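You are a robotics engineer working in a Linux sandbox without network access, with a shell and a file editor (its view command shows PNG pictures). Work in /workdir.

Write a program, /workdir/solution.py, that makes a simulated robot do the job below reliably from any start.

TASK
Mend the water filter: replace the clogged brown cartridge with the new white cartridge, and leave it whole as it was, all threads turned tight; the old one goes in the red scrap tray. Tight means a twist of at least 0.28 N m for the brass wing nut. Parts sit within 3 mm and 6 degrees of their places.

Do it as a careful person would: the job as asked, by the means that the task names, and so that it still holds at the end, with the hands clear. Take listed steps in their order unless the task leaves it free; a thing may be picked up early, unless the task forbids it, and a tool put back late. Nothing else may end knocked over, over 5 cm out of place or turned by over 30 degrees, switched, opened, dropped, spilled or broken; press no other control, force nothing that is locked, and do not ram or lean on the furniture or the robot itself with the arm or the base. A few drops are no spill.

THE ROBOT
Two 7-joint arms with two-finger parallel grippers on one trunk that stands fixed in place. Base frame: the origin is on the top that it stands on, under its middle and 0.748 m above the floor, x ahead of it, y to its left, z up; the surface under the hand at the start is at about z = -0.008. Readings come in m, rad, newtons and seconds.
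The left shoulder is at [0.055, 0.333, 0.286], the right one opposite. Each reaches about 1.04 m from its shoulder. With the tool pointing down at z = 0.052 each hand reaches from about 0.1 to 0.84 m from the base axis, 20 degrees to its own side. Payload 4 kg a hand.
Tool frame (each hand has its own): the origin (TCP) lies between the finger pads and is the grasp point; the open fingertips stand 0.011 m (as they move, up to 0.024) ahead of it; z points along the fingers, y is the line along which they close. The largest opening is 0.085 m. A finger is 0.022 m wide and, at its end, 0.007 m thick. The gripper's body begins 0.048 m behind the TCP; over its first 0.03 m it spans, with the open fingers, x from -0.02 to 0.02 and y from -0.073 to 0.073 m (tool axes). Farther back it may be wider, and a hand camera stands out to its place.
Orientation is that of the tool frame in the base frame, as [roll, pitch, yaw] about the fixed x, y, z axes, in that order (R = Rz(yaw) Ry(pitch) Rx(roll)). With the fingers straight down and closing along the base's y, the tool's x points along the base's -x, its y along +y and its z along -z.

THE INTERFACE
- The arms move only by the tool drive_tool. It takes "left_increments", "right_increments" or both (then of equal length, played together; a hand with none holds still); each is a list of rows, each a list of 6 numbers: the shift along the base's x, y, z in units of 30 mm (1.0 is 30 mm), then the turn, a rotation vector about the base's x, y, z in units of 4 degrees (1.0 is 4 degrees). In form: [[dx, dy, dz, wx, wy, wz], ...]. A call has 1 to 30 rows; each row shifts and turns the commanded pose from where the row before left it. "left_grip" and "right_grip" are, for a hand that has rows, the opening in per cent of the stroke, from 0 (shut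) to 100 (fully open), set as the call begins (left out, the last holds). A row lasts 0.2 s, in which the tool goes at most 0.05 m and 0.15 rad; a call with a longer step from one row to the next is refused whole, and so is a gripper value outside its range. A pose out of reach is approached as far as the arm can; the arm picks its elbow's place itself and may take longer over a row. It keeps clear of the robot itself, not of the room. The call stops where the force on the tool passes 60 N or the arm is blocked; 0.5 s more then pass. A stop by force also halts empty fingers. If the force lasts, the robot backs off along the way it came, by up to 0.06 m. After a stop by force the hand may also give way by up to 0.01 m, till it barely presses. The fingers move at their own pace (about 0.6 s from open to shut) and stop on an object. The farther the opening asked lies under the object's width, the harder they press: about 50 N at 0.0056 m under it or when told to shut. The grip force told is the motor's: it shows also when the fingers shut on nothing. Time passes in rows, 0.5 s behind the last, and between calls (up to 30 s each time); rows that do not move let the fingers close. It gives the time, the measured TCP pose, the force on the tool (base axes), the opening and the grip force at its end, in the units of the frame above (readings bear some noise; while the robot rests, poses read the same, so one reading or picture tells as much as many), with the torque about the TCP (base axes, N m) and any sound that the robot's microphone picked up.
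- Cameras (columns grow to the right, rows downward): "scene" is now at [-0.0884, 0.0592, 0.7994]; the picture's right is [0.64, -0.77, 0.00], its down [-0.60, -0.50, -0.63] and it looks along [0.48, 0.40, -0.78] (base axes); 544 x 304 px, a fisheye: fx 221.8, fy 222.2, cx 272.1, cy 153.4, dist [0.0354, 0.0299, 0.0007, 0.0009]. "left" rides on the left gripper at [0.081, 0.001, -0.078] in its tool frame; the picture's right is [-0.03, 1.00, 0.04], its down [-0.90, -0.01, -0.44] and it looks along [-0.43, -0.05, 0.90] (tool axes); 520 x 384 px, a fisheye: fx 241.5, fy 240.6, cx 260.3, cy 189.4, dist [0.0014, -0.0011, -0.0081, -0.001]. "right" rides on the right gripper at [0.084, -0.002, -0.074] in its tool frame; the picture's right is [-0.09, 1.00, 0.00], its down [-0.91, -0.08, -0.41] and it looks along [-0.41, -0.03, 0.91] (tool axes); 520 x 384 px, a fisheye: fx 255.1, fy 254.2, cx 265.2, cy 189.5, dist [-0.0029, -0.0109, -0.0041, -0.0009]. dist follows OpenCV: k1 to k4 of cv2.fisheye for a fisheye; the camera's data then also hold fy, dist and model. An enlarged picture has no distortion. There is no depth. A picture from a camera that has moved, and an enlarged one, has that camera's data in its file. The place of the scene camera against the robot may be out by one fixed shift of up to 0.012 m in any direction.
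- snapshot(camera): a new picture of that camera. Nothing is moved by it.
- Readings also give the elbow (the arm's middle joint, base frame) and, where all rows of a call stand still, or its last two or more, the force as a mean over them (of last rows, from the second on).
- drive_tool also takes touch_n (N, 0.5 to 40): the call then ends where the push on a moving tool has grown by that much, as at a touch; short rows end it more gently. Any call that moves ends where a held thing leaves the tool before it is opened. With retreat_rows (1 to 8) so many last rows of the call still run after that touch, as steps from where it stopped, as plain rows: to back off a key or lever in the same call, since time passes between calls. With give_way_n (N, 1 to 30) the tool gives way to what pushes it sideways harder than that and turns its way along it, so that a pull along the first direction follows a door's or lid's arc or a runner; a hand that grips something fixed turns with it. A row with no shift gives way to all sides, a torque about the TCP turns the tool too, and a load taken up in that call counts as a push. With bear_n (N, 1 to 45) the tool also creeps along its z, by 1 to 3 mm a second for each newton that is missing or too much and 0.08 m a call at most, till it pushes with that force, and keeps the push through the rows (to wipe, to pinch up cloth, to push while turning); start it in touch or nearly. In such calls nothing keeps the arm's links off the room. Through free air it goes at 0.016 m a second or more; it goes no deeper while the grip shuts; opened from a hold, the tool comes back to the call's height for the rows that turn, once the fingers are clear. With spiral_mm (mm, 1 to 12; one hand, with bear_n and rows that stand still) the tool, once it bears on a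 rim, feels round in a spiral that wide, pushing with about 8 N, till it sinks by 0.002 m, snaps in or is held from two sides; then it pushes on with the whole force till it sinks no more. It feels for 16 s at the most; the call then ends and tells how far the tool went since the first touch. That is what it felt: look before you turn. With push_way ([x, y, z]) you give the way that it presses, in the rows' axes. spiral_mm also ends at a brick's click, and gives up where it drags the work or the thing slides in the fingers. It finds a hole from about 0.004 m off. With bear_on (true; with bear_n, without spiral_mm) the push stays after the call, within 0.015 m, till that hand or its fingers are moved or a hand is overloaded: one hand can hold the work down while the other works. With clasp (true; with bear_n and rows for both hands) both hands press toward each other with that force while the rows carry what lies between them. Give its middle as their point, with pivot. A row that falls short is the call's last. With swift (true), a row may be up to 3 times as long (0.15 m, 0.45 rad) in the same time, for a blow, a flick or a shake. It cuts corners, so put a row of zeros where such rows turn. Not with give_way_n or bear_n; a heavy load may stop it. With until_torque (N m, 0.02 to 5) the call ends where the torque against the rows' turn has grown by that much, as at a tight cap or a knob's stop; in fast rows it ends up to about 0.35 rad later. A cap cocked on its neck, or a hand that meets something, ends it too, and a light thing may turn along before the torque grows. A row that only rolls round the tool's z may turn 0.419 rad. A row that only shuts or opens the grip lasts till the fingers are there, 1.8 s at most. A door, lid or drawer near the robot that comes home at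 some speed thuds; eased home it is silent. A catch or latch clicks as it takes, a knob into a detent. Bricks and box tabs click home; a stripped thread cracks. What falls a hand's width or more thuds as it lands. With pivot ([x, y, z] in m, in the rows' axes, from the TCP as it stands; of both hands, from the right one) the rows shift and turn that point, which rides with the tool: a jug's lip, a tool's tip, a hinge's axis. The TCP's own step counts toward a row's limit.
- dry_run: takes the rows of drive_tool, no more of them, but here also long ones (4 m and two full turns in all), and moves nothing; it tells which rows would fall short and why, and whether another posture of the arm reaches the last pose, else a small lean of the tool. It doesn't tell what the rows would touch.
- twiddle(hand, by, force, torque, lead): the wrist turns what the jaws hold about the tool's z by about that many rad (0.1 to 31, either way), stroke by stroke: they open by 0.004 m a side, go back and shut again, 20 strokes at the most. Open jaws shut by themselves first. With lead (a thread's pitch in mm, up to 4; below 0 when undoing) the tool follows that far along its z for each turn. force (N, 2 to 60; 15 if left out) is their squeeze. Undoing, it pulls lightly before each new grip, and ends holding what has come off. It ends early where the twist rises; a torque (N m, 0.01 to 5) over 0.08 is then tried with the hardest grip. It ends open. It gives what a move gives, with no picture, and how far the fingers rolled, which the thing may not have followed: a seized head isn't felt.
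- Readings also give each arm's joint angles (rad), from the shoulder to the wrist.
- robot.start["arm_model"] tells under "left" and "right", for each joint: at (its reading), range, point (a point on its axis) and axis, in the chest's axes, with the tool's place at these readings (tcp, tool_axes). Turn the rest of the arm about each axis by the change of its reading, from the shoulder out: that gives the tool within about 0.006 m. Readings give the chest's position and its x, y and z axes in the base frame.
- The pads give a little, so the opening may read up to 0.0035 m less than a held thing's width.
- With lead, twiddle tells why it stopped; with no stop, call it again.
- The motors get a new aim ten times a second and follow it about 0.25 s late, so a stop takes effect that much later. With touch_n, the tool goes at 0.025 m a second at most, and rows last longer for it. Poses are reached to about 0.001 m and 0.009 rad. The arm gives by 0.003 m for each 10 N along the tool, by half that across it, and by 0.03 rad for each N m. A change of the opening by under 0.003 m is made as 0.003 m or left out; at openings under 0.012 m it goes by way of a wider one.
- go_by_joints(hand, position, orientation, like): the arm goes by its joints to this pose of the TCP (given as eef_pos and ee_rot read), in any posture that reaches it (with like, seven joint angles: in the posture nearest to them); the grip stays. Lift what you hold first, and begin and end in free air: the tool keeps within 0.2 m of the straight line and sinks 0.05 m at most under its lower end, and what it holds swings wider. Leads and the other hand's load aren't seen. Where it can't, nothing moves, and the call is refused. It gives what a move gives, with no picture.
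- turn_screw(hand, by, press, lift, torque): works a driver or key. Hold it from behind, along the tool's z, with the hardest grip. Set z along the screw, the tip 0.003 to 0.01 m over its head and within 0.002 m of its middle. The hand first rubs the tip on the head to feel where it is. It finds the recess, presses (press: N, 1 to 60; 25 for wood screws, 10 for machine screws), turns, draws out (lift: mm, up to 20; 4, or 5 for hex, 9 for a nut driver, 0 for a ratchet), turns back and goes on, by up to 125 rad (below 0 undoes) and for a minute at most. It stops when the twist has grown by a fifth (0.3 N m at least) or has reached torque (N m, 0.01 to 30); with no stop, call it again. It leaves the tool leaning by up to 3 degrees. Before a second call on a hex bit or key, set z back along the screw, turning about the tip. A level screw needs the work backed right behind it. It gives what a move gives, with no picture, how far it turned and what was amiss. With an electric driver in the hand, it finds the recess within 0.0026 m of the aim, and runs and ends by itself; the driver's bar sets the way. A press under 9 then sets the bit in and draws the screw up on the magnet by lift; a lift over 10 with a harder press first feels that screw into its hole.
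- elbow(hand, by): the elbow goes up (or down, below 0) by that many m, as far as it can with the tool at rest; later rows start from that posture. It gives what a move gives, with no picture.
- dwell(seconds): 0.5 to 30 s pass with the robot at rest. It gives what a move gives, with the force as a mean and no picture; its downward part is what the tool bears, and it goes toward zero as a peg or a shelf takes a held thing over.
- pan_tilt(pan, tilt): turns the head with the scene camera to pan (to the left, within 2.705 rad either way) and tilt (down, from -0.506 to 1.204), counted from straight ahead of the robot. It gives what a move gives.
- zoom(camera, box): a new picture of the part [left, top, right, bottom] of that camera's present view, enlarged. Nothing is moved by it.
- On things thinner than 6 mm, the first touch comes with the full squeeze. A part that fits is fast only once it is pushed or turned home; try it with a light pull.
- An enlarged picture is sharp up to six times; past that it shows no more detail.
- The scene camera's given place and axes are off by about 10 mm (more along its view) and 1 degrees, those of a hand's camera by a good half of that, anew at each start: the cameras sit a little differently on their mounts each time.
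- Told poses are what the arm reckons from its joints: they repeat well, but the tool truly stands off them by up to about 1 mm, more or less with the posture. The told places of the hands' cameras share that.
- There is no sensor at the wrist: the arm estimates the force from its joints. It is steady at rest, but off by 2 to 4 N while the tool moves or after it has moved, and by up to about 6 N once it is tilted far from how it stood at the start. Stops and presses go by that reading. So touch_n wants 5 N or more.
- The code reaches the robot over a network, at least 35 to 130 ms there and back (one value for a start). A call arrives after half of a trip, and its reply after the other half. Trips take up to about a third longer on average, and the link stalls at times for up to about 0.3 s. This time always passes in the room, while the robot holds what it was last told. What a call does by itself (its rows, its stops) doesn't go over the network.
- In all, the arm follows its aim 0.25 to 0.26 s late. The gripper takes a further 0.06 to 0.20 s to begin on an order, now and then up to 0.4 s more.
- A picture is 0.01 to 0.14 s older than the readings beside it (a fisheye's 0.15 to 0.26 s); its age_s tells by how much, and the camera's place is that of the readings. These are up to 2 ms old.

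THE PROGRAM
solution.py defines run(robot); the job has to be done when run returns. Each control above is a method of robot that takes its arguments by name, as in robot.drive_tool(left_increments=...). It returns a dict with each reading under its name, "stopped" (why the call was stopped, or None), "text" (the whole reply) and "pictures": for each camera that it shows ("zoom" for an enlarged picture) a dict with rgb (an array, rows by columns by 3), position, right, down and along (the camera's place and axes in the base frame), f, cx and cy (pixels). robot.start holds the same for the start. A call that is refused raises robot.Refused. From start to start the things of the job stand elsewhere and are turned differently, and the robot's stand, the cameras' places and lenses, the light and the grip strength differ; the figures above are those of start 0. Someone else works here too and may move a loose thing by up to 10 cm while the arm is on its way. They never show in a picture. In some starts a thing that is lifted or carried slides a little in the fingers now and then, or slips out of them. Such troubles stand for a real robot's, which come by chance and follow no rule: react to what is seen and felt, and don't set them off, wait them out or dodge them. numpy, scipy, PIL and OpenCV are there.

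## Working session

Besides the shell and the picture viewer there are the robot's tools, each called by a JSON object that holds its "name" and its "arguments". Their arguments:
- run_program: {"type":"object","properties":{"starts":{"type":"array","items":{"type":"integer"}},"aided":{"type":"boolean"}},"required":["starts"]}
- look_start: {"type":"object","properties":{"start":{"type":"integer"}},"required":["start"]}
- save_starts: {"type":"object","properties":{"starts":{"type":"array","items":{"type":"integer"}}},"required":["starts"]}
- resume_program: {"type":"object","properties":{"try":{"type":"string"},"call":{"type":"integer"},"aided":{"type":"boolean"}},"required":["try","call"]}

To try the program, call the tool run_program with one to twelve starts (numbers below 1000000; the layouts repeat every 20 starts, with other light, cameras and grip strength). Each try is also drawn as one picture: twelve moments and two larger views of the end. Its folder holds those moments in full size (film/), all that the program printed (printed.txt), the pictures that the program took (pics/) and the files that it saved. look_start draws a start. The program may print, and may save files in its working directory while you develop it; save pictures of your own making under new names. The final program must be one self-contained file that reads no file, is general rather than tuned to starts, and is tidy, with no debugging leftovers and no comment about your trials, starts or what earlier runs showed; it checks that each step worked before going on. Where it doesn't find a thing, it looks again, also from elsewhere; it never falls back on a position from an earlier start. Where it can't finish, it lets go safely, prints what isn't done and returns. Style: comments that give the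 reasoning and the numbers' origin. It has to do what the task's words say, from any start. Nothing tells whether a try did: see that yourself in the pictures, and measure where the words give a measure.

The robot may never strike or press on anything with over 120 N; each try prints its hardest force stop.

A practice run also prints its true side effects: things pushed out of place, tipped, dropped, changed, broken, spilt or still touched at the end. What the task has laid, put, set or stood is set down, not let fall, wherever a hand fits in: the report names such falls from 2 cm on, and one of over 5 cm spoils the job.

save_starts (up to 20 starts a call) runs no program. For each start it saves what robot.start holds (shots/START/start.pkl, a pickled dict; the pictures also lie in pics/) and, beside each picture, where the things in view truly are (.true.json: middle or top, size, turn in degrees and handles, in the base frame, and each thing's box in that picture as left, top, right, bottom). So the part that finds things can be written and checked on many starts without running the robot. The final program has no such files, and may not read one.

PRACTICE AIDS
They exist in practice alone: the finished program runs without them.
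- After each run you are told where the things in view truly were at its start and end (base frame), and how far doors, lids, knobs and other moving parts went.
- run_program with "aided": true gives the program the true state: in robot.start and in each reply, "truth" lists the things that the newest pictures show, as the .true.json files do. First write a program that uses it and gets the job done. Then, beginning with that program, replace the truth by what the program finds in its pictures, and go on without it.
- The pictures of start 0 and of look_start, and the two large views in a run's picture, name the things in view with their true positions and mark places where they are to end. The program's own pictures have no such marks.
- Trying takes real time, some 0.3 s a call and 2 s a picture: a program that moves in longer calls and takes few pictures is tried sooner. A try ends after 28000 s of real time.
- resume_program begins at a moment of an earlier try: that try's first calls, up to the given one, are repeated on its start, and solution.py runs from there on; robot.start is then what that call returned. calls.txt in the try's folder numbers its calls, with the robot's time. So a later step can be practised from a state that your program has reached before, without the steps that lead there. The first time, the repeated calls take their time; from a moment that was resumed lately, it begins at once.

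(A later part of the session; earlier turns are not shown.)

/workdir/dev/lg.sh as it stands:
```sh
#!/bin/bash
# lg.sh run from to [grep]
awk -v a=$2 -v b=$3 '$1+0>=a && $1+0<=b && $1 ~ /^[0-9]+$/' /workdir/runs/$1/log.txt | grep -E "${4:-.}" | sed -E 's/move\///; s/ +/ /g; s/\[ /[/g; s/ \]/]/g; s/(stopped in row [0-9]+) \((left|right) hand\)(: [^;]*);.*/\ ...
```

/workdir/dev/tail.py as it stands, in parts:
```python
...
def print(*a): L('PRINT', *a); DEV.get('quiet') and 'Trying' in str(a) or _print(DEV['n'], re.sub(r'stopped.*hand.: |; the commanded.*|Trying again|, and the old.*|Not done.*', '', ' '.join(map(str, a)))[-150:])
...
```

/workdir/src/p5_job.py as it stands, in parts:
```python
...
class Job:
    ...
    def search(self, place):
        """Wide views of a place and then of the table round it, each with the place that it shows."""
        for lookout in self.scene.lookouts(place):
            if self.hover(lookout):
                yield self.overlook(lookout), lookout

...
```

```bash
cd /workdir && for s in 41 43; do echo == $s; dev/lg.sh 022_start$s 0 9999 'DROP|STEP|PRINT|INSPECT|MOVED' | grep -v injected | cut -c1-150; done
```

```text
== 41
124 DROP wing nut from [0.232 -0.07 0.239] to [0.143, 0.019, -0.001] tilt 90 r 0.168
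136 INSPECT False wing nut astray guess [145. 20. 2.] err [88. -86. 225.] tilt 11 true [0.143, 0.019, -0.001] 90
145 INSPECT False wing nut astray guess [299. -106. 2.] err [88. -86. 225.] tilt 11 true [0.143, 0.019, -0.001] 90
154 INSPECT False wing nut astray guess [146. 22. 2.] err [88. -86. 225.] tilt 11 true [0.143, 0.019, -0.001] 90
166 INSPECT False wing nut astray guess [370. 163. 2.] err [88. -86. 225.] tilt 11 true [0.143, 0.019, -0.001] 90
182 INSPECT False wing nut astray guess [490. -128. 2.] err [88. -86. 225.] tilt 11 true [0.143, 0.019, -0.001] 90
188 INSPECT False wing nut astray guess [324. -113. 2.] err [88. -86. 225.] tilt 11 true [0.143, 0.019, -0.001] 90
197 INSPECT False wing nut astray guess [280. -200. 2.] err [88. -86. 225.] tilt 11 true [0.143, 0.019, -0.001] 90
210 INSPECT False wing nut astray guess [525. 29. 2.] err [88. -86. 225.] tilt 11 true [0.143, 0.019, -0.001] 90
220 INSPECT False wing nut astray guess [355. 153. 2.] err [88. -86. 225.] tilt 11 true [0.143, 0.019, -0.001] 90
299 INSPECT False wing nut astray guess [422. 626. 2.] err [88. -86. 225.] tilt 11 true [0.143, 0.019, -0.001] 90
321 INSPECT False wing nut astray guess [323. 710. 2.] err [88. -86. 225.] tilt 11 true [0.143, 0.019, -0.001] 90
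341 INSPECT True wing nut on the table guess [143. 20. 2.] err [-1. 1. 3.] tilt 91 true [0.143, 0.019, -0.001] 90
367 MOVED brass wing nut [0.441, -0.35, 0.005] -> [0.438, -0.353, 0.002] tilt 0
370 STEP wing nut on the table calls 344
371 PRINT Trying again: stopped (right hand): the force on the tool passed its limit at 80 N (the readings are from after the stop); the commanded pos
382 INSPECT True dome on the filter guess [300. -40. 104.] err [-1. 1. 1.] tilt 0 true [0.299, -0.041, 0.102] 0
398 DROP dome from [0.271 -0.027 0.352] to [0.234, 0.076, 0.033] tilt 93 r 0.134
406 INSPECT True dome on the table guess [300. -40. 104.] err [63. -117. 54.] tilt 88 true [0.234, 0.076, 0.033] 93
411 PRINT Trying again: the dome is not where it should be
420 INSPECT True dome on the table guess [300. -40. 104.] err [46. -119. 53.] tilt 125 true [0.234, 0.076, 0.033] 93
420 PRINT Trying again: no hand gets to the dome
428 INSPECT True dome on the table guess [300. -40. 104.] err [46. -119. 53.] tilt 125 true [0.234, 0.076, 0.033] 93
428 PRINT Trying again: no hand gets to the dome
436 INSPECT True dome on the table guess [300. -40. 104.] err [46. -119. 53.] tilt 125 true [0.234, 0.076, 0.033] 93
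436 PRINT Trying again: no hand gets to the dome
444 INSPECT True dome on the table guess [300. -40. 104.] err [46. -119. 53.] tilt 125 true [0.234, 0.076, 0.033] 93
444 PRINT Trying again: no hand gets to the dome
452 INSPECT True dome on the table guess [300. -40. 104.] err [46. -118. 54.] tilt 125 true [0.234, 0.076, 0.033] 93
452 PRINT Trying again: no hand gets to the dome
460 INSPECT True dome on the table guess [300. -40. 104.] err [46. -119. 53.] tilt 125 true [0.234, 0.076, 0.033] 93
460 PRINT Trying again: no hand gets to the dome
468 INSPECT True dome on the table guess [300. -40. 104.] err [46. -119. 53.] tilt 125 true [0.234, 0.076, 0.033] 93
468 PRINT Trying again: no hand gets to the dome
476 INSPECT False dome astray guess [300. -40. 104.] err [46. -119. 53.] tilt 125 true [0.234, 0.076, 0.033] 93
485 INSPECT True dome on the table guess [233. 77. 33.] err [-2. 1. 1.] tilt 93 true [0.234, 0.076, 0.033] 93
493 MOVED red scrap tray [0.297, 0.21, 0.007] -> [0.3, 0.213, 0.007] tilt 0
511 MOVED clear filter dome [0.537, -0.385, 0.064] -> [0.526, -0.392, 0.059] tilt 1
514 STEP dome on the table calls 144
534 DROP cap from [0.171 0.025 0.25] to [0.416, 0.059, 0.003] tilt 180 r 0.153
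552 INSPECT True cap on the table guess [414. 61. 5.] err [-2. 2. 1.] tilt 176 true [0.416, 0.059, 0.003] 180
589 INSPECT True cap on the table guess [154. 30. 5.] err [-2. 1. 2.] tilt 177 true [0.156, 0.03, 0.003] 180
624 INSPECT True cap on the table guess [154. 32. 5.] err [-2. 0. 2.] tilt 178 true [0.156, 0.032, 0.003] 180
659 INSPECT True cap on the table guess [154. 32. 5.] err [-2. 1. 2.] tilt 177 true [0.156, 0.031, 0.003] 180
664 MOVED black sealing cap [0.156, 0.031, 0.003] -> [0.097, 0.106, 0.003] tilt 180
666 PRINT Trying again: the cap is not where it should be
678 INSPECT True cap on the table guess [98. 108. 5.] err [1. 1. 3.] tilt 173 true [0.097, 0.106, 0.003] 180
705 MOVED black sealing cap [0.138, -0.174, 0.013] -> [0.144, -0.147, 0.003] tilt 0
708 MOVED white cartridge [0.292, -0.2, 0.037] -> [0.347, -0.203, 0.037] tilt 0
709 MOVED white cartridge [0.347, -0.203, 0.037] -> [0.352, -0.206, 0.037] tilt 0
718 INSPECT True cap on the table guess [145. -147. 5.] err [1. 0. -2.] tilt 0 true [0.144, -0.147, 0.003] 0
718 STEP cap on the table calls 204
740 DROP old cartridge from [0.3 0.045 0.289] to [0.373, 0.074, 0.018] tilt 90 r 0.136
752 INSPECT True old cartridge on the table guess [370. 76. 20.] err [-2. 1. 2.] tilt 90 true [0.373, 0.074, 0.018] 90
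775 MOVED clogged brown cartridge [0.122, 0.162, 0.04] -> [0.127, 0.163, 0.037] tilt 0
814 STEP old cartridge in the tray calls 96
835 DROP new cartridge from [0.347 -0.188 0.289] to [0.38, -0.173, 0.037] tilt 0 r 0.155
847 INSPECT True new cartridge on the table guess [380. -171. 39.] err [-0. 2. 1.] tilt 0 true [0.38, -0.173, 0.037] 0
872 STEP new cartridge on the filter calls 58
894 DROP cap from [0.268 -0.062 0.25] to [0.152, -0.223, 0.003] tilt 0 r 0.235
903 INSPECT False cap astray guess [300. -40. 132.] err [117. 159. 221.] tilt 3 true [0.152, -0.223, 0.003] 0
922 INSPECT False cap astray guess [500. -113. 10.] err [117. 159. 221.] tilt 3 true [0.152, -0.223, 0.003] 0
934 INSPECT True cap on the table guess [154. -222. 5.] err [1. 1. 1.] tilt 0 true [0.152, -0.223, 0.003] 0
958 STEP cap on the filter calls 86
976 MOVED brass wing nut [0.438, -0.353, 0.002] -> [0.441, -0.36, 0.002] tilt 0
979 DROP dome from [0.458 -0.286 0.352] to [0.202, -0.167, 0.032] tilt 90 r 0.16
991 INSPECT False dome astray guess [568. -185. 33.] err [261. -125. 246.] tilt 2 true [0.195, -0.161, 0.032] 90
1004 INSPECT False dome astray guess [463. -233. 33.] err [261. -125. 246.] tilt 2 true [0.195, -0.161, 0.032] 90
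1010 INSPECT False dome astray guess [475. -116. 33.] err [261. -125. 246.] tilt 2 true [0.195, -0.161, 0.032] 90
1022 INSPECT False dome astray guess [534. -396. 33.] err [261. -125. 246.] tilt 2 true [0.195, -0.161, 0.032] 90
1034 INSPECT True dome on the table guess [194. -160. 33.] err [-1. 0. 1.] tilt 90 true [0.195, -0.161, 0.032] 90
1041 PRINT Trying again: no hand gets to the dome
1052 INSPECT True dome on the table guess [196. -160. 33.] err [1. 0. 2.] tilt 90 true [0.195, -0.161, 0.032] 90
1060 MOVED clear filter dome [0.195, -0.161, 0.032] -> [0.199, -0.164, 0.031] tilt 90
1062 MOVED clear filter dome [0.199, -0.164, 0.031] -> [0.195, -0.161, 0.031] tilt 90
1086 INSPECT True dome on the table guess [217. -190. 33.] err [1. 1. 1.] tilt 89 true [0.216, -0.192, 0.032] 90
1143 STEP dome on the filter calls 185
1164 DROP wing nut from [0.373 -0.206 0.239] to [0.427, -0.112, -0.001] tilt 90 r 0.146
1176 INSPECT True wing nut on the table guess [426. -110. 2.] err [-2. 2. 1.] tilt 90 true [0.427, -0.112, -0.001] 90
1188 MOVED brass wing nut [0.427, -0.112, -0.001] -> [0.419, -0.113, 0.0] tilt 90
1201 MOVED brass wing nut [0.155, 0.066, 0.0] -> [0.153, 0.084, 0.003] tilt 90
1202 MOVED brass wing nut [0.153, 0.084, 0.003] -> [0.153, 0.083, 0.029] tilt 89
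1203 MOVED brass wing nut [0.153, 0.083, 0.029] -> [0.153, 0.083, 0.243] tilt 89
1204 MOVED brass wing nut [0.153, 0.083, 0.243] -> [0.142, 0.024, 0.258] tilt 89
1207 MOVED brass wing nut [0.142, 0.024, 0.258] -> [0.18, -0.087, 0.258] tilt 89
1210 MOVED brass wing nut [0.181, -0.087, 0.258] -> [0.186, 0.178, 0.258] tilt 89
1213 MOVED brass wing nut [0.186, 0.178, 0.258] -> [0.261, 0.041, 0.258] tilt 88
1216 MOVED brass wing nut [0.261, 0.042, 0.258] -> [0.249, 0.067, 0.258] tilt 88
1219 MOVED brass wing nut [0.249, 0.066, 0.258] -> [0.377, 0.007, 0.258] tilt 88
1221 INSPECT False wing nut astray guess [329. 14. 2.] err [-222. 59. -258.] tilt 90 true [0.376, 0.007, 0.258] 88
1222 MOVED brass wing nut [0.376, 0.007, 0.258] -> [0.15, 0.135, 0.258] tilt 88
1225 MOVED brass wing nut [0.151, 0.135, 0.258] -> [0.274, 0.19, 0.257] tilt 88
1227 INSPECT False wing nut astray guess [247. 152. 2.] err [-119. -124. -258.] tilt 90 true [0.273, 0.19, 0.258] 88
1228 MOVED brass wing nut [0.273, 0.19, 0.258] -> [0.267, 0.197, 0.258] tilt 88
1231 MOVED brass wing nut [0.267, 0.197, 0.258] -> [0.401, 0.188, 0.258] tilt 88
1233 INSPECT False wing nut astray guess [359. 158. 2.] err [-247. -122. -258.] tilt 90 true [0.401, 0.188, 0.258] 88
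1234 MOVED brass wing nut [0.401, 0.188, 0.258] -> [0.086, -0.146, 0.258] tilt 88
1237 MOVED brass wing nut [0.086, -0.146, 0.258] -> [0.325, 0.168, 0.258] tilt 88
1240 MOVED brass wing nut [0.325, 0.168, 0.258] -> [0.235, 0.273, 0.258] tilt 88
1243 MOVED brass wing nut [0.236, 0.273, 0.258] -> [0.302, -0.134, 0.259] tilt 88
1246 MOVED brass wing nut [0.302, -0.134, 0.259] -> [0.383, -0.01, 0.258] tilt 87
1249 MOVED brass wing nut [0.383, -0.011, 0.258] -> [0.383, -0.011, 0.34] tilt 87
1250 MOVED brass wing nut [0.383, -0.011, 0.34] -> [0.568, 0.059, 0.27] tilt 87
1253 MOVED brass wing nut [0.567, 0.059, 0.27] -> [0.603, -0.088, 0.259] tilt 87
1255 INSPECT False wing nut astray guess [543. 19. 2.] err [-449. 154. -258.] tilt 90 true [0.603, -0.088, 0.258] 87
1256 MOVED brass wing nut [0.603, -0.088, 0.258] -> [0.603, -0.088, 0.34] tilt 87
1257 MOVED brass wing nut [0.603, -0.088, 0.34] -> [0.188, 0.278, 0.341] tilt 85
1260 MOVED brass wing nut [0.189, 0.278, 0.341] -> [0.205, -0.238, 0.259] tilt 87
1263 MOVED brass wing nut [0.205, -0.238, 0.259] -> [0.205, -0.239, 0.341] tilt 87
1264 MOVED brass wing nut [0.205, -0.239, 0.341] -> [0.465, 0.092, 0.34] tilt 87
1267 MOVED brass wing nut [0.465, 0.092, 0.34] -> [0.565, 0.051, 0.291] tilt 87
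1270 MOVED brass wing nut [0.565, 0.051, 0.292] -> [0.578, -0.034, 0.258] tilt 87
1272 INSPECT False wing nut astray guess [553. 7. 2.] err [-424. 100. -258.] tilt 90 true [0.578, -0.034, 0.258] 87
1273 MOVED brass wing nut [0.578, -0.034, 0.258] -> [0.578, -0.034, 0.339] tilt 86
1274 MOVED brass wing nut [0.578, -0.034, 0.339] -> [0.347, 0.26, 0.341] tilt 85
1277 MOVED brass wing nut [0.348, 0.26, 0.341] -> [0.468, -0.379, 0.776] tilt 84
1304 MOVED brass wing nut [0.469, -0.379, 0.775] -> [0.508, -0.211, 0.34] tilt 85
1306 INSPECT False wing nut astray guess [528. -156. 2.] err [-354. 277. -340.] tilt 90 true [0.508, -0.211, 0.34] 85
1307 MOVED brass wing nut [0.508, -0.211, 0.34] -> [0.629, -0.136, 0.34] tilt 85
1310 MOVED brass wing nut [0.629, -0.136, 0.34] -> [0.518, -0.314, 0.339] tilt 85
1312 INSPECT False wing nut astray guess [563. -214. 2.] err [-364. 380. -339.] tilt 90 true [0.518, -0.314, 0.339] 85
1313 MOVED brass wing nut [0.518, -0.314, 0.339] -> [0.455, 0.359, 0.34] tilt 83
1316 MOVED brass wing nut [0.455, 0.359, 0.34] -> [0.358, -0.371, 0.339] tilt 80
1317 MOVED brass wing nut [0.358, -0.371, 0.339] -> [0.237, -0.541, -0.001] tilt 90
1336 INSPECT True wing nut on the table guess [239. -539. 2.] err [1. 3. 0.] tilt 90 true [0.237, -0.541, -0.001] 90
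1362 MOVED brass wing nut [0.17, -0.157, 0.004] -> [0.171, -0.161, 0.002] tilt 0
1453 STEP wing nut on the filter calls 310
1453 PRINT The filter is mended, and the old cartridge is in the tray.
== 43
106 DROP wing nut from [0.177 -0.034 0.247] to [0.155, -0.207, 0.001] tilt 121 r 0.192
121 INSPECT True wing nut on the table guess [156. -205. 3.] err [0. 2. 0.] tilt 121 true [0.155, -0.207, 0.001] 121
132 MOVED brass wing nut [0.155, -0.207, 0.001] -> [0.156, -0.216, 0.003] tilt 90
156 INSPECT False wing nut astray guess [173. -26. 4.] err [-2. -2. 6.] tilt 135 true [0.172, -0.028, 0.002] 90
165 INSPECT True wing nut on the table guess [173. -26. 4.] err [1. 2. -4.] tilt 93 true [0.172, -0.028, 0.002] 90
199 MOVED brass wing nut [0.442, -0.429, 0.008] -> [0.436, -0.432, 0.005] tilt 0
202 STEP wing nut on the table calls 176
221 DROP dome from [0.321 -0.11 0.365] to [0.319, -0.129, 0.136] tilt 21 r 0.016
229 INSPECT True dome on the filter guess [322. -113. 109.] err [0. 0. -0.] tilt 21 true [0.319, -0.129, 0.136] 21
254 STEP dome on the table calls 52
271 DROP cap from [0.353 -0.156 0.259] to [0.483, -0.236, 0.015] tilt 134 r 0.202
283 INSPECT True cap on the table guess [476. -241. 8.] err [-6. -7. -9.] tilt 176 true [0.483, -0.236, 0.015] 134
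296 MOVED black sealing cap [0.483, -0.236, 0.015] -> [0.476, -0.243, 0.006] tilt 180
312 MOVED black sealing cap [0.522, 0.242, 0.016] -> [0.494, 0.23, 0.006] tilt 0
325 INSPECT True cap on the table guess [493. 232. 8.] err [-1. 1. -1.] tilt 0 true [0.494, 0.23, 0.006] 0
325 STEP cap on the table calls 71
347 DROP old cartridge from [0.31 -0.054 0.299] to [0.358, 0.027, 0.022] tilt 90 r 0.144
359 INSPECT False old cartridge astray guess [358. 28. 23.] err [-47. -80. 246.] tilt 2 true [0.358, 0.027, 0.022] 90
365 INSPECT False old cartridge astray guess [218. 5. 23.] err [-47. -80. 246.] tilt 2 true [0.358, 0.027, 0.022] 90
371 INSPECT False old cartridge astray guess [336. 67. 23.] err [-47. -80. 246.] tilt 2 true [0.358, 0.027, 0.022] 90
380 INSPECT False old cartridge astray guess [147. -17. 23.] err [-47. -80. 246.] tilt 2 true [0.358, 0.027, 0.022] 90
389 INSPECT False old cartridge astray guess [340. -159. 23.] err [-47. -80. 246.] tilt 2 true [0.358, 0.027, 0.022] 90
396 INSPECT False old cartridge astray guess [212. -247. 23.] err [-47. -80. 246.] tilt 2 true [0.358, 0.027, 0.022] 90
402 INSPECT False old cartridge astray guess [309. -239. 23.] err [-47. -80. 246.] tilt 2 true [0.358, 0.027, 0.022] 90
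412 INSPECT True old cartridge on the table guess [358. 29. 23.] err [-0. 2. 1.] tilt 90 true [0.358, 0.027, 0.022] 90
439 MOVED clogged brown cartridge [0.601, 0.257, 0.044] -> [0.596, 0.256, 0.041] tilt 180
481 STEP old cartridge in the tray calls 156
503 DROP new cartridge from [0.213 -0.17 0.299] to [0.234, -0.144, 0.041] tilt 0 r 0.094
514 INSPECT True new cartridge on the table guess [235. -142. 42.] err [1. 3. -1.] tilt 0 true [0.234, -0.144, 0.041] 0
538 STEP new cartridge on the filter calls 57
559 DROP cap from [0.491 0.225 0.259] to [0.517, 0.032, 0.009] tilt 0 r 0.243
581 INSPECT False cap astray guess [518. 34. 8.] err [-29. 194. 224.] tilt 8 true [0.517, 0.032, 0.009] 0
606 INSPECT False cap astray guess [208. 6. 8.] err [-29. 194. 224.] tilt 8 true [0.517, 0.032, 0.009] 0
772 STEP cap on the filter calls 234
772 PRINT Giving up: the cap is nowhere to be seen
772 PRINT Not done: cap on the filter, dome on the filter, wing nut on the filter
```

```bash
cd /workdir; for s in 52 58; do echo == $s; dev/lg.sh 022_start$s 0 9999 'DROP|STEP|PRINT|INSPECT|MOVED' | grep -v injected | sed -E 's/(INSPECT False.*) err.*true/\1 true/' | cut -c1-140 | awk '/INSPECT False/{n++; if(n>3)next} !/INSPECT False/{n=0} 1' | head -70; done
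```

```text
== 52
93 DROP wing nut from [0.236 -0.09 0.233] to [0.149, -0.147, 0.003] tilt 90 r 0.151
105 INSPECT True wing nut on the table guess [150. -146. 4.] err [1. 1. -2.] tilt 93 true [0.149, -0.147, 0.003] 90
132 MOVED brass wing nut [0.475, 0.154, 0.008] -> [0.475, 0.157, 0.005] tilt 0
135 STEP wing nut on the table calls 110
155 DROP dome from [0.264 -0.077 0.341] to [0.269, -0.081, 0.126] tilt 21 r 0.014
163 INSPECT True dome on the filter guess [279. -71. 101.] err [0. 0. 0.] tilt 21 true [0.269, -0.081, 0.126] 21
195 STEP dome on the table calls 60
212 DROP cap from [0.313 -0.173 0.244] to [0.136, -0.257, 0.006] tilt 0 r 0.235
228 INSPECT True cap on the table guess [136. -256. 7.] err [0. 1. -0.] tilt 0 true [0.136, -0.257, 0.006] 0
232 PRINT Trying again: the left arm fell short
235 PRINT Trying again: the left arm fell short
246 INSPECT True cap on the table guess [136. -256. 7.] err [-0. 1. -0.] tilt 0 true [0.136, -0.257, 0.006] 0
250 PRINT Trying again: the left arm fell short
253 PRINT Trying again: the left arm fell short
264 INSPECT True cap on the table guess [136. -256. 7.] err [-0. 1. -0.] tilt 0 true [0.136, -0.257, 0.006] 0
270 PRINT Trying again: the left arm fell short
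273 PRINT Trying again: the left arm fell short
284 INSPECT True cap on the table guess [136. -256. 7.] err [0. 0. -0.] tilt 0 true [0.136, -0.257, 0.006] 0
290 PRINT Trying again: the left arm fell short
293 PRINT Trying again: the left arm fell short
304 INSPECT True cap on the table guess [136. -256. 7.] err [-0. 1. 0.] tilt 0 true [0.136, -0.257, 0.006] 0
310 PRINT Trying again: the left arm fell short
313 PRINT Trying again: the left arm fell short
324 INSPECT True cap on the table guess [136. -256. 7.] err [0. 1. -0.] tilt 0 true [0.136, -0.257, 0.006] 0
330 PRINT Trying again: the left arm fell short
330 STEP cap on the table calls 135
330 PRINT Giving up: the cap could not be put on the table
330 PRINT Not done: cap on the table, old cartridge in the tray, new cartridge on the filter, cap on the filter, dome on the filter, wing nu
== 58
111 DROP wing nut from [0.304 -0.064 0.226] to [0.372, 0.042, 0.003] tilt 0 r 0.178
123 INSPECT True wing nut on the table guess [375. 41. 1.] err [3. -2. -1.] tilt 0 true [0.372, 0.042, 0.003] 0
123 STEP wing nut on the table calls 98
139 DROP dome from [0.18 -0.141 0.333] to [0.083, -0.127, 0.03] tilt 90 r 0.179
150 INSPECT False dome astray guess [83. -129. 29.] true [0.083, -0.127, 0.03] 90
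156 INSPECT True dome on the table guess [93. -82. 29.] err [-2. -1. 4.] tilt 90 true [0.083, -0.127, 0.03] 90
173 PRINT Trying again: something is in the way to the dome
175 MOVED clear filter dome [0.083, -0.129, 0.03] -> [0.082, -0.134, 0.03] tilt 90
186 INSPECT True dome on the table guess [83. -131. 29.] err [-2. -1. -5.] tilt 90 true [0.082, -0.133, 0.03] 90
199 PRINT Trying again: something is in the way to the dome
211 INSPECT True dome on the table guess [83. -129. 29.] err [-0. 1. -1.] tilt 90 true [0.083, -0.13, 0.03] 90
228 PRINT Trying again: something is in the way to the dome
240 INSPECT True dome on the table guess [83. -127. 29.] err [1. 2. -1.] tilt 90 true [0.083, -0.129, 0.03] 90
249 PRINT Trying again: something is in the way to the dome
262 INSPECT False dome astray guess [83. -130. 29.] true [0.083, -0.131, 0.03] 90
271 INSPECT False dome astray guess [80. -131. 29.] true [0.083, -0.131, 0.03] 90
286 INSPECT True dome on the table guess [357. -92. 29.] err [296. 10. 26.] tilt 73 true [0.083, -0.131, 0.03] 90
291 PRINT Trying again: the dome is not where it should be
309 INSPECT False dome astray guess [273. 150. 29.] true [0.083, -0.131, 0.03] 90
319 INSPECT False dome astray guess [585. 65. 29.] true [0.083, -0.131, 0.03] 90
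332 INSPECT False dome astray guess [267. -212. 29.] true [0.083, -0.131, 0.03] 90
454 INSPECT True dome on the table guess [23. 339. 29.] err [-33. 474. 81.] tilt 97 true [0.083, -0.131, 0.03] 90
461 PRINT Trying again: the dome is not where it should be
491 INSPECT False dome astray guess [85. 322. 29.] true [0.083, -0.131, 0.03] 90
498 INSPECT False dome astray guess [84. 447. 29.] true [0.083, -0.131, 0.03] 90
526 INSPECT False dome astray guess [557. 518. 29.] true [0.083, -0.131, 0.03] 90
580 PRINT Trying again: stopped in row 1: the arm was blocked (hand on something outside)
596 INSPECT False dome astray guess [138. 216. 29.] true [0.083, -0.131, 0.03] 90
614 INSPECT False dome astray guess [73. 322. 29.] true [0.083, -0.131, 0.03] 90
621 INSPECT False dome astray guess [84. 447. 29.] true [0.083, -0.131, 0.03] 90
716 PRINT Trying again: stopped in row 1: the arm was blocked (hand on something outside)
732 INSPECT False dome astray guess [138. 214. 29.] true [0.083, -0.131, 0.03] 90
750 INSPECT False dome astray guess [72. 338. 29.] true [0.083, -0.131, 0.03] 90
759 INSPECT False dome astray guess [240. 230. 29.] true [0.083, -0.131, 0.03] 90
793 INSPECT True dome on the table guess [230. 603. 29.] err [171. 699. 7.] tilt 101 true [0.083, -0.131, 0.03] 90
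798 PRINT Trying again: the dome is not where it should be
810 INSPECT False dome astray guess [242. 523. 29.] true [0.083, -0.131, 0.03] 90
816 INSPECT False dome astray guess [333. 528. 29.] true [0.083, -0.131, 0.03] 90
822 INSPECT False dome astray guess [337. 456. 29.] true [0.083, -0.131, 0.03] 90
906 PRINT Trying again: stopped (left hand): the force on the tool passed its limit at 60 N (the readings are from after the stop); the comm
918 INSPECT False dome astray guess [242. 523. 29.] true [0.083, -0.131, 0.03] 90
924 INSPECT False dome astray guess [333. 528. 29.] true [0.083, -0.131, 0.03] 90
930 INSPECT False dome astray guess [122. 502. 29.] true [0.083, -0.131, 0.03] 90
1062 INSPECT True dome on the table guess [81. -133. 29.] err [-3. -2. -7.] tilt 90 true [0.083, -0.131, 0.03] 90
1076 PRINT Trying again: something is in the way to the dome
1076 STEP dome on the table calls 953
1076 PRINT Giving up: the dome could not be put on the table
1076 PRINT Not done: dome on the table, cap on the table, old cartridge in the tray, new cartridge on the filter, cap on the filter, dome on
```

```bash
cd /workdir && Q=1 dev/lg.sh 022_start41 362 373 | cut -c1-170; cat dev/fits.py
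```

```text
362 set_down/lower/move r [442. -350. 71.7] F [-2 -2 1] T -0.01 w 36.5 q [-1.7 1.6 -1. 2.3 -0.4 0. 2.4] held[-6 0 16] tilt27 yaw-73 
363 set_down/line_up/move r [431.9 -359.2 58.3] F [-2 -2 1] T -0.13 w 36.5 q [-1.7 1.6 -1. 2.3 -0.4 0.1 2.4] held[-6 -1 16] tilt27 yaw-73 
364 set_down/lower/move r [431.9 -358.8 23.] F [-4 -3 2] T -0.16 w 36.5 q [-1.7 1.7 -0.9 2.3 -0.3 0.1 2.5] held[-6 -1 16] tilt27 yaw-73 
365 set_down/lower/move r [432.2 -358.9 15.5] F [-3 -5 2] T -0.08 w 36.5 q [-1.7 1.7 -0.9 2.2 -0.3 0.1 2.5] held[-6 0 16] tilt27 yaw-73 stopped in row 7: TOUCH
366 set_down/lower/move r [432. -358.6 15.4] F [-2 -6 1] T 0.1 w 36.5 q [-1.7 1.7 -0.9 2.2 -0.3 0.1 2.5] held[-6 0 15] tilt27 yaw-73 stopped in row 3: TOUCH
367 MOVED brass wing nut [0.441, -0.35, 0.005] -> [0.438, -0.353, 0.002] tilt 0
367 set_down/let_go/grip r [432.1 -358.6 15.6] F [-1 -5 2] T 0.1 w 71.3 q [-1.7 1.7 -0.9 2.2 -0.3 0.1 2.5] 
368 set_down/let_go/move r [431.7 -359. 47.9] F [-3 -4 1] T -0.28 w 71.3 q [-1.7 1.6 -1. 2.3 -0.3 0.1 2.4] 
369 set_down/let_go/sight/look r [431.7 -359. 47.6] F [-3 -4 1] T -0.27 w 71.3 q [-1.7 1.6 -1. 2.3 -0.3 0.1 2.4] 
370 FIT let_go/sight NUT [437.2 -352.6 -7.2] tilt 0.0 s 0.979 share 0.79
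370 STEP wing nut on the table calls 344
371 grasp/swing/swing/swing r [340.8 -273.4 19.4] F [-1 -3 1] T -0.32 w 72.5 q [-1.3 1.4 -0.7 2.3 -0.5 0.4 2.5] stops so far: 1, the hardest at 80 N stopped (right hand):
371 PRINT Trying again: stopped (right hand): the force on the tool passed its limit at 80 N (the readings are from after the stop); the commanded pose is now the measure
372 recover r [340.5 -273.2 19.9] F [1 -2 4] T -0.16 w 76.0 q [-1.3 1.3 -0.7 2.3 -0.5 0.4 2.4] stops so far: 1, the hardest at 80 N 
373 recover/grip r [340.5 -273.2 19.8] F [0 -2 1] T -0.19 w 84.7 q [-1.3 1.3 -0.7 2.3 -0.5 0.4 2.4] stops so far: 1, the hardest at 80 N 
# fits.py runpattern [regex on where/shape | n-n] [cols] [size] [crop]: overlays of logged fits
from v import *
import sys
load(0,1,2)
a=sys.argv[1:]+[None]*5; ims=[];n=[]
for run in runs(a[0]):
    L,vs=runviews(run,globals())
    for v in vs:
        fs=[f for f in v.fits if f[0]!='?']
        tag=f"{run[4:].replace('start','')} n{v.n} {v.where} {v.held} "+' '.join(f'{f[0]}:{f[2]:.2f}' for f in fs)
        if a[1] and not re.search(a[1],tag): continue
        it=[vis(globals()[f[0]],Pose(*f[1]),v) for f in fs]
        ims.append(draw(v,it or [np.zeros((0,3))],float(a[4] or 0))); n.append(tag.replace('move/','').replace('/look','').replace('None',''))
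print(len(ims)); sheet(ims,int(a[2] or 5),int(a[3] or 380),names=n)
```

```bash
cd /workdir && for s in 41 43 52 58; do echo == $s; dev/lg.sh 022_start$s 0 9999 'INSPECT|FIT.*locate' | python3 -c "
import sys,re,numpy as np
f=None;F=[]
for l in sys.stdin:
    if 'FIT' in l: f=l; continue
    g=[float(x) for x in re.search(r'guess \[(.*?)\]',l)[1].split()]; t=eval(re.search(r'true (\[.*?\])',l)[1])
    if not f: continue
    there=np.linalg.norm(np.array(g[:2])/1000-t[:2])<.03; sh=float(f.split()[-1]); ok='True' in l
    if there or ok: print(l.split()[0], f.split()[3], 'there' if there else 'ABSENT', ok, sh, re.search(r'\[.*\] tilt \S+',f)[0] if there!=ok else '')
    else: F.append((f.split()[3][:3],sh))
    f=None
print({k:sorted(s for n,s in F if n==k)[-5:] for k in set(n for n,_ in F)})
"; done
```

```text
== 41
136 NUT there False 0.65 [151.9 12. -4.6] tilt 92.0
154 NUT there False 0.67 [152. 11.5 -6.5] tilt 97.1
341 NUT there True 0.62 
382 DOME there True 0.85 
406 DOME ABSENT True 0.45 [363.3 -42.1 84.8] tilt 87.7
420 DOME ABSENT True 0.46 [225.5 -42.3 123.7] tilt 124.7
428 DOME ABSENT True 0.44 [225.3 -42.6 123.7] tilt 124.7
436 DOME ABSENT True 0.45 [225.5 -42.4 123.7] tilt 124.7
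444 DOME ABSENT True 0.46 [225.5 -42.3 123.9] tilt 124.7
452 DOME ABSENT True 0.46 [225.7 -41.9 124.3] tilt 124.7
460 DOME ABSENT True 0.46 [225.8 -42.2 123.9] tilt 124.8
468 DOME ABSENT True 0.45 [225.7 -42.3 123.8] tilt 124.7
485 DOME there True 0.72 
552 CAP there True 0.65 
589 CAP there True 0.67 
624 CAP there True 0.65 
659 CAP there True 0.67 
678 CAP there True 0.69 
718 CAP there True 0.84 
752 CARTRIDGE there True 0.78 
847 CARTRIDGE there True 0.81 
934 CAP there True 0.83 
1034 DOME there True 0.7 
1052 DOME there True 0.8 
1086 DOME there True 0.73 
1176 NUT there True 0.53 
1336 NUT there True 0.59 
{'DOM': [0.25, 0.32, 0.36, 0.4, 0.4], 'NUT': [0.27, 0.29, 0.29, 0.3, 0.31], 'CAP': [0.29, 0.32]}
== 43
121 NUT there True 0.56 
156 NUT there False 0.63 [181.4 -34. -2.6] tilt 92.9
165 NUT there True 0.63 
229 DOME there True 0.79 
283 CAP there True 0.75 
325 CAP there True 0.79 
359 CARTRIDGE there False 0.37 [381.7 66.1 16.] tilt 85.8
412 CARTRIDGE there True 0.73 
514 CARTRIDGE there True 0.8 
581 CAP there False 0.25 [534. 48.3 -29.5] tilt 77.1
{'CAR': [0.25, 0.29, 0.43, 0.46, 0.47], 'CAP': [0.14]}
== 52
105 NUT there True 0.72 
163 DOME there True 0.9 
228 CAP there True 0.85 
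246 CAP there True 0.87 
264 CAP there True 0.85 
284 CAP there True 0.86 
304 CAP there True 0.87 
324 CAP there True 0.85 
{}
== 58
123 NUT there True 0.72 
150 DOME there False 0.47 [140.7 -137.6 18.1] tilt 85.2
156 DOME ABSENT True 0.64 [142.6 -135.9 34.2] tilt 90.4
186 DOME there True 0.6 
211 DOME there True 0.75 
240 DOME there True 0.74 
262 DOME there False 0.49 [137.4 -143.2 3.4] tilt 81.7
271 DOME there False 0.5 [140.7 -144. 15.1] tilt 85.1
286 DOME ABSENT True 0.51 [438.1 -117.7 37.7] tilt 73.0
355 DOME there False 0.49 [140.7 -144.7 15.4] tilt 84.9
378 DOME there False 0.48 [138.9 -143. 10.2] tilt 81.1
454 DOME ABSENT True 0.54 [111.4 342.9 118.] tilt 96.7
550 DOME there False 0.47 [140.7 -144.7 15.] tilt 85.1
680 DOME there False 0.49 [140.4 -144.5 15.3] tilt 84.9
793 DOME ABSENT True 0.53 [257.5 506.6 48.9] tilt 101.0
1034 DOME there False 0.45 [139.2 -142. 11.] tilt 81.8
1062 DOME there True 0.52 
{'DOM': [0.44, 0.44, 0.44, 0.49, 0.49]}
```

```bash
cd /workdir/dev && export OMP_NUM_THREADS=1 OPENBLAS_NUM_THREADS=1 && python fits.py '022*' '^(41 n(133|136|417|420)|43 n(356|359|578|581)|58 n(147|150|259|262|283|286|790|793)) ' 6 300
```

```text
14
```

View /workdir/pics/m.png

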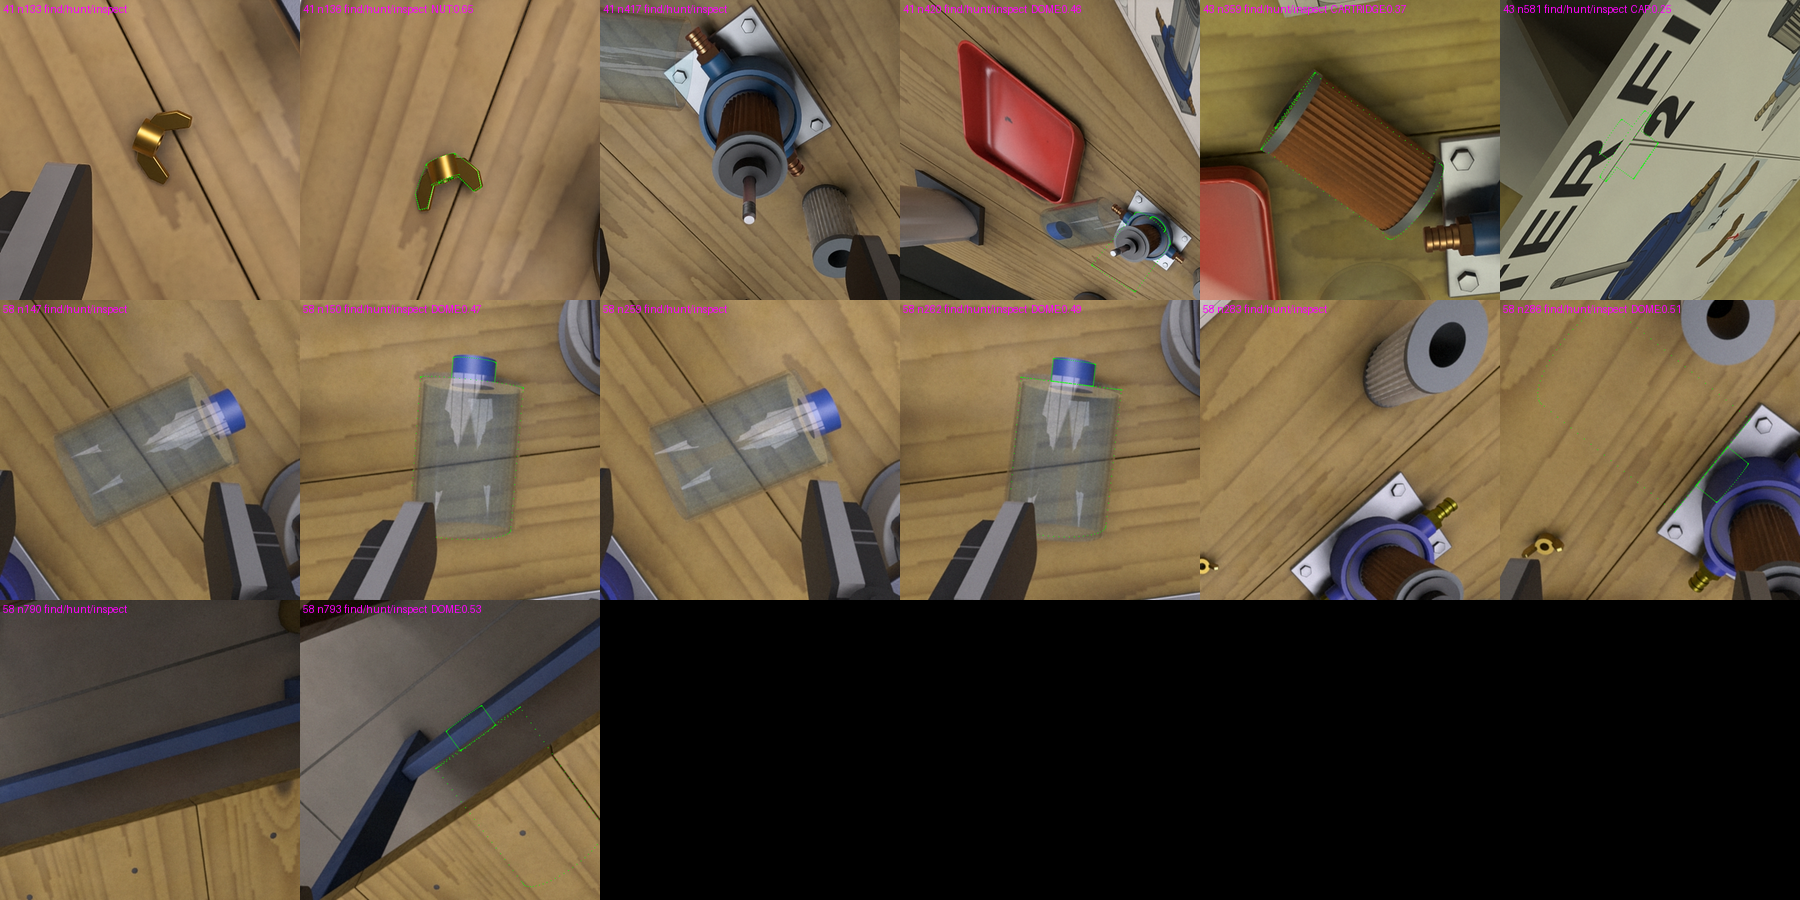

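```bash
cd /workdir && Q=1 dev/lg.sh 022_start52 228 236 | cut -c1-330; grep -E "^ *232 " runs/022_start52/log.txt | head -1| cut -c150-600; echo; Q=1 dev/lg.sh 022_start58 576 581| cut -c1-200;  Q=1 dev/lg.sh 022_start58 903 906| cut -c1-200; echo;  Q=1 dev/lg.sh 022_start41 589 614 | grep -v hover | cut -c1-170
```

```text
228 FIT inspect/locate CAP [136.1 -256.3 -5.5] tilt 0.1 s 0.936 share 0.85
228 INSPECT True cap on the table guess [136. -256. 7.] err [0. 1. -0.] tilt 0 true [0.136, -0.257, 0.006] 0
229 grasp/swing l [136.4 -256.5 251.2] F [0 1 -1] T -0.07 w 51.6 q [1.4 0.7 0. 1. -0. 1.4 -1.6] 
229 STANCE 50 (8.8, 'left', 'lean', 0.0, 'twist', 1.6)
230 grasp/grip l [136.4 -256.5 251.2] F [0 1 -1] T -0.07 w 56.4 q [1.4 0.7 0. 1. -0. 1.4 -1.6] 
231 grasp/lower/move l [136.3 -256.1 246.] F [0 1 0] T -0.04 w 56.4 q [1.4 0.7 0. 1. -0. 1.4 -1.6] left hand out of reach, approached as far as the arm can: row 2 (row 2: the arm would meet 
232 grasp/lower/move l [136.2 -256.2 246.3] F [0 1 -1] T -0.04 w 56.4 q [1.4 0.7 0. 1. -0. 1.4 -1.6] left hand out of reach, approached as far as the arm can: row 1 (row 1: the arm would mee
232 PRINT Trying again: the left arm fell short
233 recover l [136.3 -256.2 246.2] F [0 1 0] T -0.04 w 56.4 q [1.4 0.7 0. 1. -0. 1.4 -1.6] 
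234 recover/grip l [136.3 -256.2 246.2] F [0 2 0] T -0.04 w 66.4 q [1.4 0.7 0. 1. -0. 1.4 -1.6] 
235 recover/rise/move l [136.4 -255.5 324.4] F [-1 2 -1] T -0.2 w 66.4 q [1.4 0.7 0. 0.7 -0. 1.7 -1.6] left hand out of reach, approached as far as the arm can: row 5 (row 5: the arm would m
235 PRINT Trying again: the left arm fell short
236 recover l [136.4 -255.7 324.5] F [-1 1 -1] T -0.2 w 66.4 q [1.4 0.7 0. 0.7 -0. 1.7 -1.6] 
, approached as far as the arm can: row 1 (row 1: the arm would meet the other arm; short by 0.005 m and 0.0 rad) 

576 find/hunt/inspect/look l [575.9 622.1 354.8] F [2 -3 -2] T 0.08 w 75.1 q [-0.4 0.4 0. 1.4 0.3 1. -0.7] 
578 find/hunt/inspect/hover/swing/swing l [611.8 636.8 352.] F [-11 -5 -4] T 0.06 w 75.1 q [-0.5 0.5 -0. 1.1 -0. 1.1 0.1] 
579 find/hunt/inspect/hover/swing/swing l [616.5 666.5 350.3] F [-45 -1 -22] T 0.09 w 75.1 q [-0.8 0.6 -0.1 1. -0.4 1.2 1.] 
580 find/hunt/inspect/look l [617.4 666.7 346.1] F [1 3 -5] T -0.33 w 75.1 q [-0.8 0.6 -0. 1.1 -0.4 1.2 1.1] stops so far: 1 stopped in row 1: the arm was blocked (hand on something outside)
580 PRINT Trying again: stopped in row 1: the arm was blocked (hand on something outside)
581 recover l [616.2 666.5 350.4] F [1 1 -1] T -0.26 w 75.1 q [-0.7 0.6 -0. 1. -0.4 1.2 1.] stops so far: 1 
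903 find/hunt/search/overlook/look l [646.1 550.9 271.1] F [2 -2 -1] T 0.05 w 75.1 q [-0.2 0.6 0. 1.3 0.4 1. -1.1] stops so far: 2 
905 find/hunt/inspect/hover/rise/move l [645.8 551.1 355.4] F [-1 -2 -2] T -0.25 w 75.1 q [-0.2 0.5 0. 1.1 0.4 1.2 -1.] stops so far: 2 
906 find/hunt/inspect/hover/swing l [620.8 612.1 343.] F [1 -1 1] T -0.25 w 75.1 q [-0.4 0.5 0. 1.1 0.2 1.2 -0.3] stops so far: 3, the hardest at 60 N stopped (left hand): the force on the t
906 PRINT Trying again: stopped (left hand): the force on the tool passed its limit at 60 N (the readings are from after the stop); the commanded pose is now the measured one

589 FIT inspect/locate CAP [153.1 31.2 16.3] tilt 176.6 s 0.979 share 0.67
589 INSPECT True cap on the table guess [154. 30. 5.] err [-2. 1. 2.] tilt 177 true [0.156, 0.03, 0.003] 180
590 grasp/swing r [153.6 31.4 257.7] F [-4 -2 2] T -0.25 w 76.8 q [1.3 0.2 -0. 1.8 0. 1.2 0.8] stops so far: 1, the hardest at 80 N 
590 STANCE 118 (13.5, 'right', 'lean', -0.02, 'twist', 0.82)
591 grasp/grip r [153.7 30.8 257.2] F [-4 -3 2] T -0.26 w 76.8 q [1.3 0.2 -0. 1.8 0. 1.2 0.8] stops so far: 1, the hardest at 80 N 
592 grasp/lower/move r [153.3 31.2 110.4] F [-2 -2 2] T -0.08 w 76.8 q [1.3 0.4 -0. 2. 0. 0.7 0.8] stops so far: 1, the hardest at 80 N 
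593 grasp/lower/move r [153.5 30.9 51.5] F [-2 -2 3] T -0.04 w 76.8 q [1.3 0.6 -0. 2.1 0. 0.5 0.8] stops so far: 1, the hardest at 80 N 
594 grasp/sight/look r [153.4 30.9 51.7] F [-2 -2 3] T -0.04 w 76.8 q [1.3 0.6 -0. 2.1 0. 0.5 0.8] stops so far: 1, the hardest at 80 N 
595 FIT grasp/sight CAP [153.1 32.1 17.4] tilt 177.8 s 0.979 share 0.59
596 grasp/move r [153.5 32.1 51.8] F [-1 -3 3] T -0.08 w 76.8 q [1.3 0.6 -0. 2.1 0. 0.5 0.8] stops so far: 1, the hardest at 80 N 
597 grasp/grip r [153.5 32. 51.7] F [-1 -3 3] T -0.08 w 56.8 q [1.3 0.6 -0. 2.1 0. 0.5 0.8] stops so far: 1, the hardest at 80 N 
598 grasp/lower/move r [153.6 32.1 33.5] F [-2 -2 2] T 0.02 w 56.8 q [1.3 0.6 -0. 2.1 0. 0.4 0.8] stops so far: 1, the hardest at 80 N 
599 grasp/lower/move r [153.6 32.5 21.3] F [0 -2 4] T -0.07 w 56.8 q [1.3 0.7 -0. 2.1 0. 0.4 0.8] stops so far: 1, the hardest at 80 N 
600 grasp/close_on/grip r [153.7 32.6 21.7] F [0 -3 4] T -0.07 w 43.2 q [1.3 0.7 -0. 2.1 0. 0.4 0.8] stops so far: 1, the hardest at 80 N 
601 grasp/move r [154. 32.1 51.9] F [-2 -2 3] T -0.15 w 43.2 q [1.3 0.6 -0. 2.1 0. 0.5 0.8] held[-3 1 19] tilt180 yaw-59 stops so far: 1, the hardest at 80 N 
602 set_down/bring/rise/move r [153.9 31.8 251.8] F [-1 0 -1] T -0.18 w 43.2 q [1.3 0.2 -0. 1.8 0. 1.1 0.8] held[-2 1 19] tilt180 yaw-59 stops so far: 1, the hardest at 8
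603 set_down/bring/swing r [153.7 33.9 250.5] F [-1 -2 0] T -0.08 w 43.2 q [1.3 0.2 0. 1.8 0. 1.1 0.6] held[-2 1 19] tilt180 yaw-58 stops so far: 1, the hardest at 80 N 
603 STANCE 125 (3.7, 'right', 'lean', -0.02, 'twist', 0.6)
604 set_down/overlook/look r [153.9 33.9 250.6] F [-1 -2 0] T -0.08 w 43.2 q [1.3 0.2 0. 1.8 0. 1.1 0.6] held[-2 0 19] tilt180 yaw-58 stops so far: 1, the hardest at 80 N
606 FIT set_down/check_hold CAP [-0.3 -0.4 3.4] tilt 3.0 s 0.979 share 0.5
607 set_down/lower/move r [154.2 33.6 100.1] F [-2 0 2] T -0.06 w 43.2 q [1.3 0.5 -0. 2. 0. 0.7 0.6] held[-3 1 18] tilt180 yaw-58 stops so far: 1, the hardest at 80 N 
608 set_down/lower/move r [154.5 34.2 80.4] F [-1 -1 4] T 0.09 w 43.2 q [1.3 0.5 -0. 2. 0. 0.6 0.6] held[-2 1 18] tilt180 yaw-58 stops so far: 1, the hardest at 80 N 
609 set_down/line_up/move r [154.1 33.5 59.7] F [-3 0 5] T 0.01 w 43.2 q [1.3 0.6 -0. 2.1 0. 0.5 0.6] held[-3 1 19] tilt180 yaw-58 stops so far: 1, the hardest at 80 N 
610 set_down/lower/move r [154.5 33.9 24.] F [-2 0 2] T -0.24 w 43.2 q [1.3 0.6 -0. 2.1 0. 0.4 0.6] held[-3 0 18] tilt180 yaw-58 stops so far: 1, the hardest at 80 N 
611 set_down/lower/move r [154.5 34.1 22.] F [-1 -1 3] T -0.26 w 43.2 q [1.3 0.7 -0. 2.1 0. 0.4 0.6] held[-2 1 19] tilt180 yaw-58 stops so far: 1, the hardest at 80 N sto
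612 set_down/lower/move r [154.5 34.2 22.] F [-1 -1 3] T -0.24 w 43.2 q [1.3 0.7 -0. 2.1 0. 0.4 0.6] held[-2 1 19] tilt180 yaw-58 stops so far: 1, the hardest at 80 N sto
613 set_down/let_go/grip r [154.6 34.2 21.9] F [-1 -1 2] T -0.24 w 76.8 q [1.3 0.7 -0. 2.1 0. 0.4 0.6] stops so far: 1, the hardest at 80 N 
614 set_down/let_go/move r [154.3 34.2 53.9] F [-2 -1 0] T -0.2 w 76.8 q [1.3 0.6 -0. 2.1 0. 0.5 0.6] stops so far: 1, the hardest at 80 N 
```

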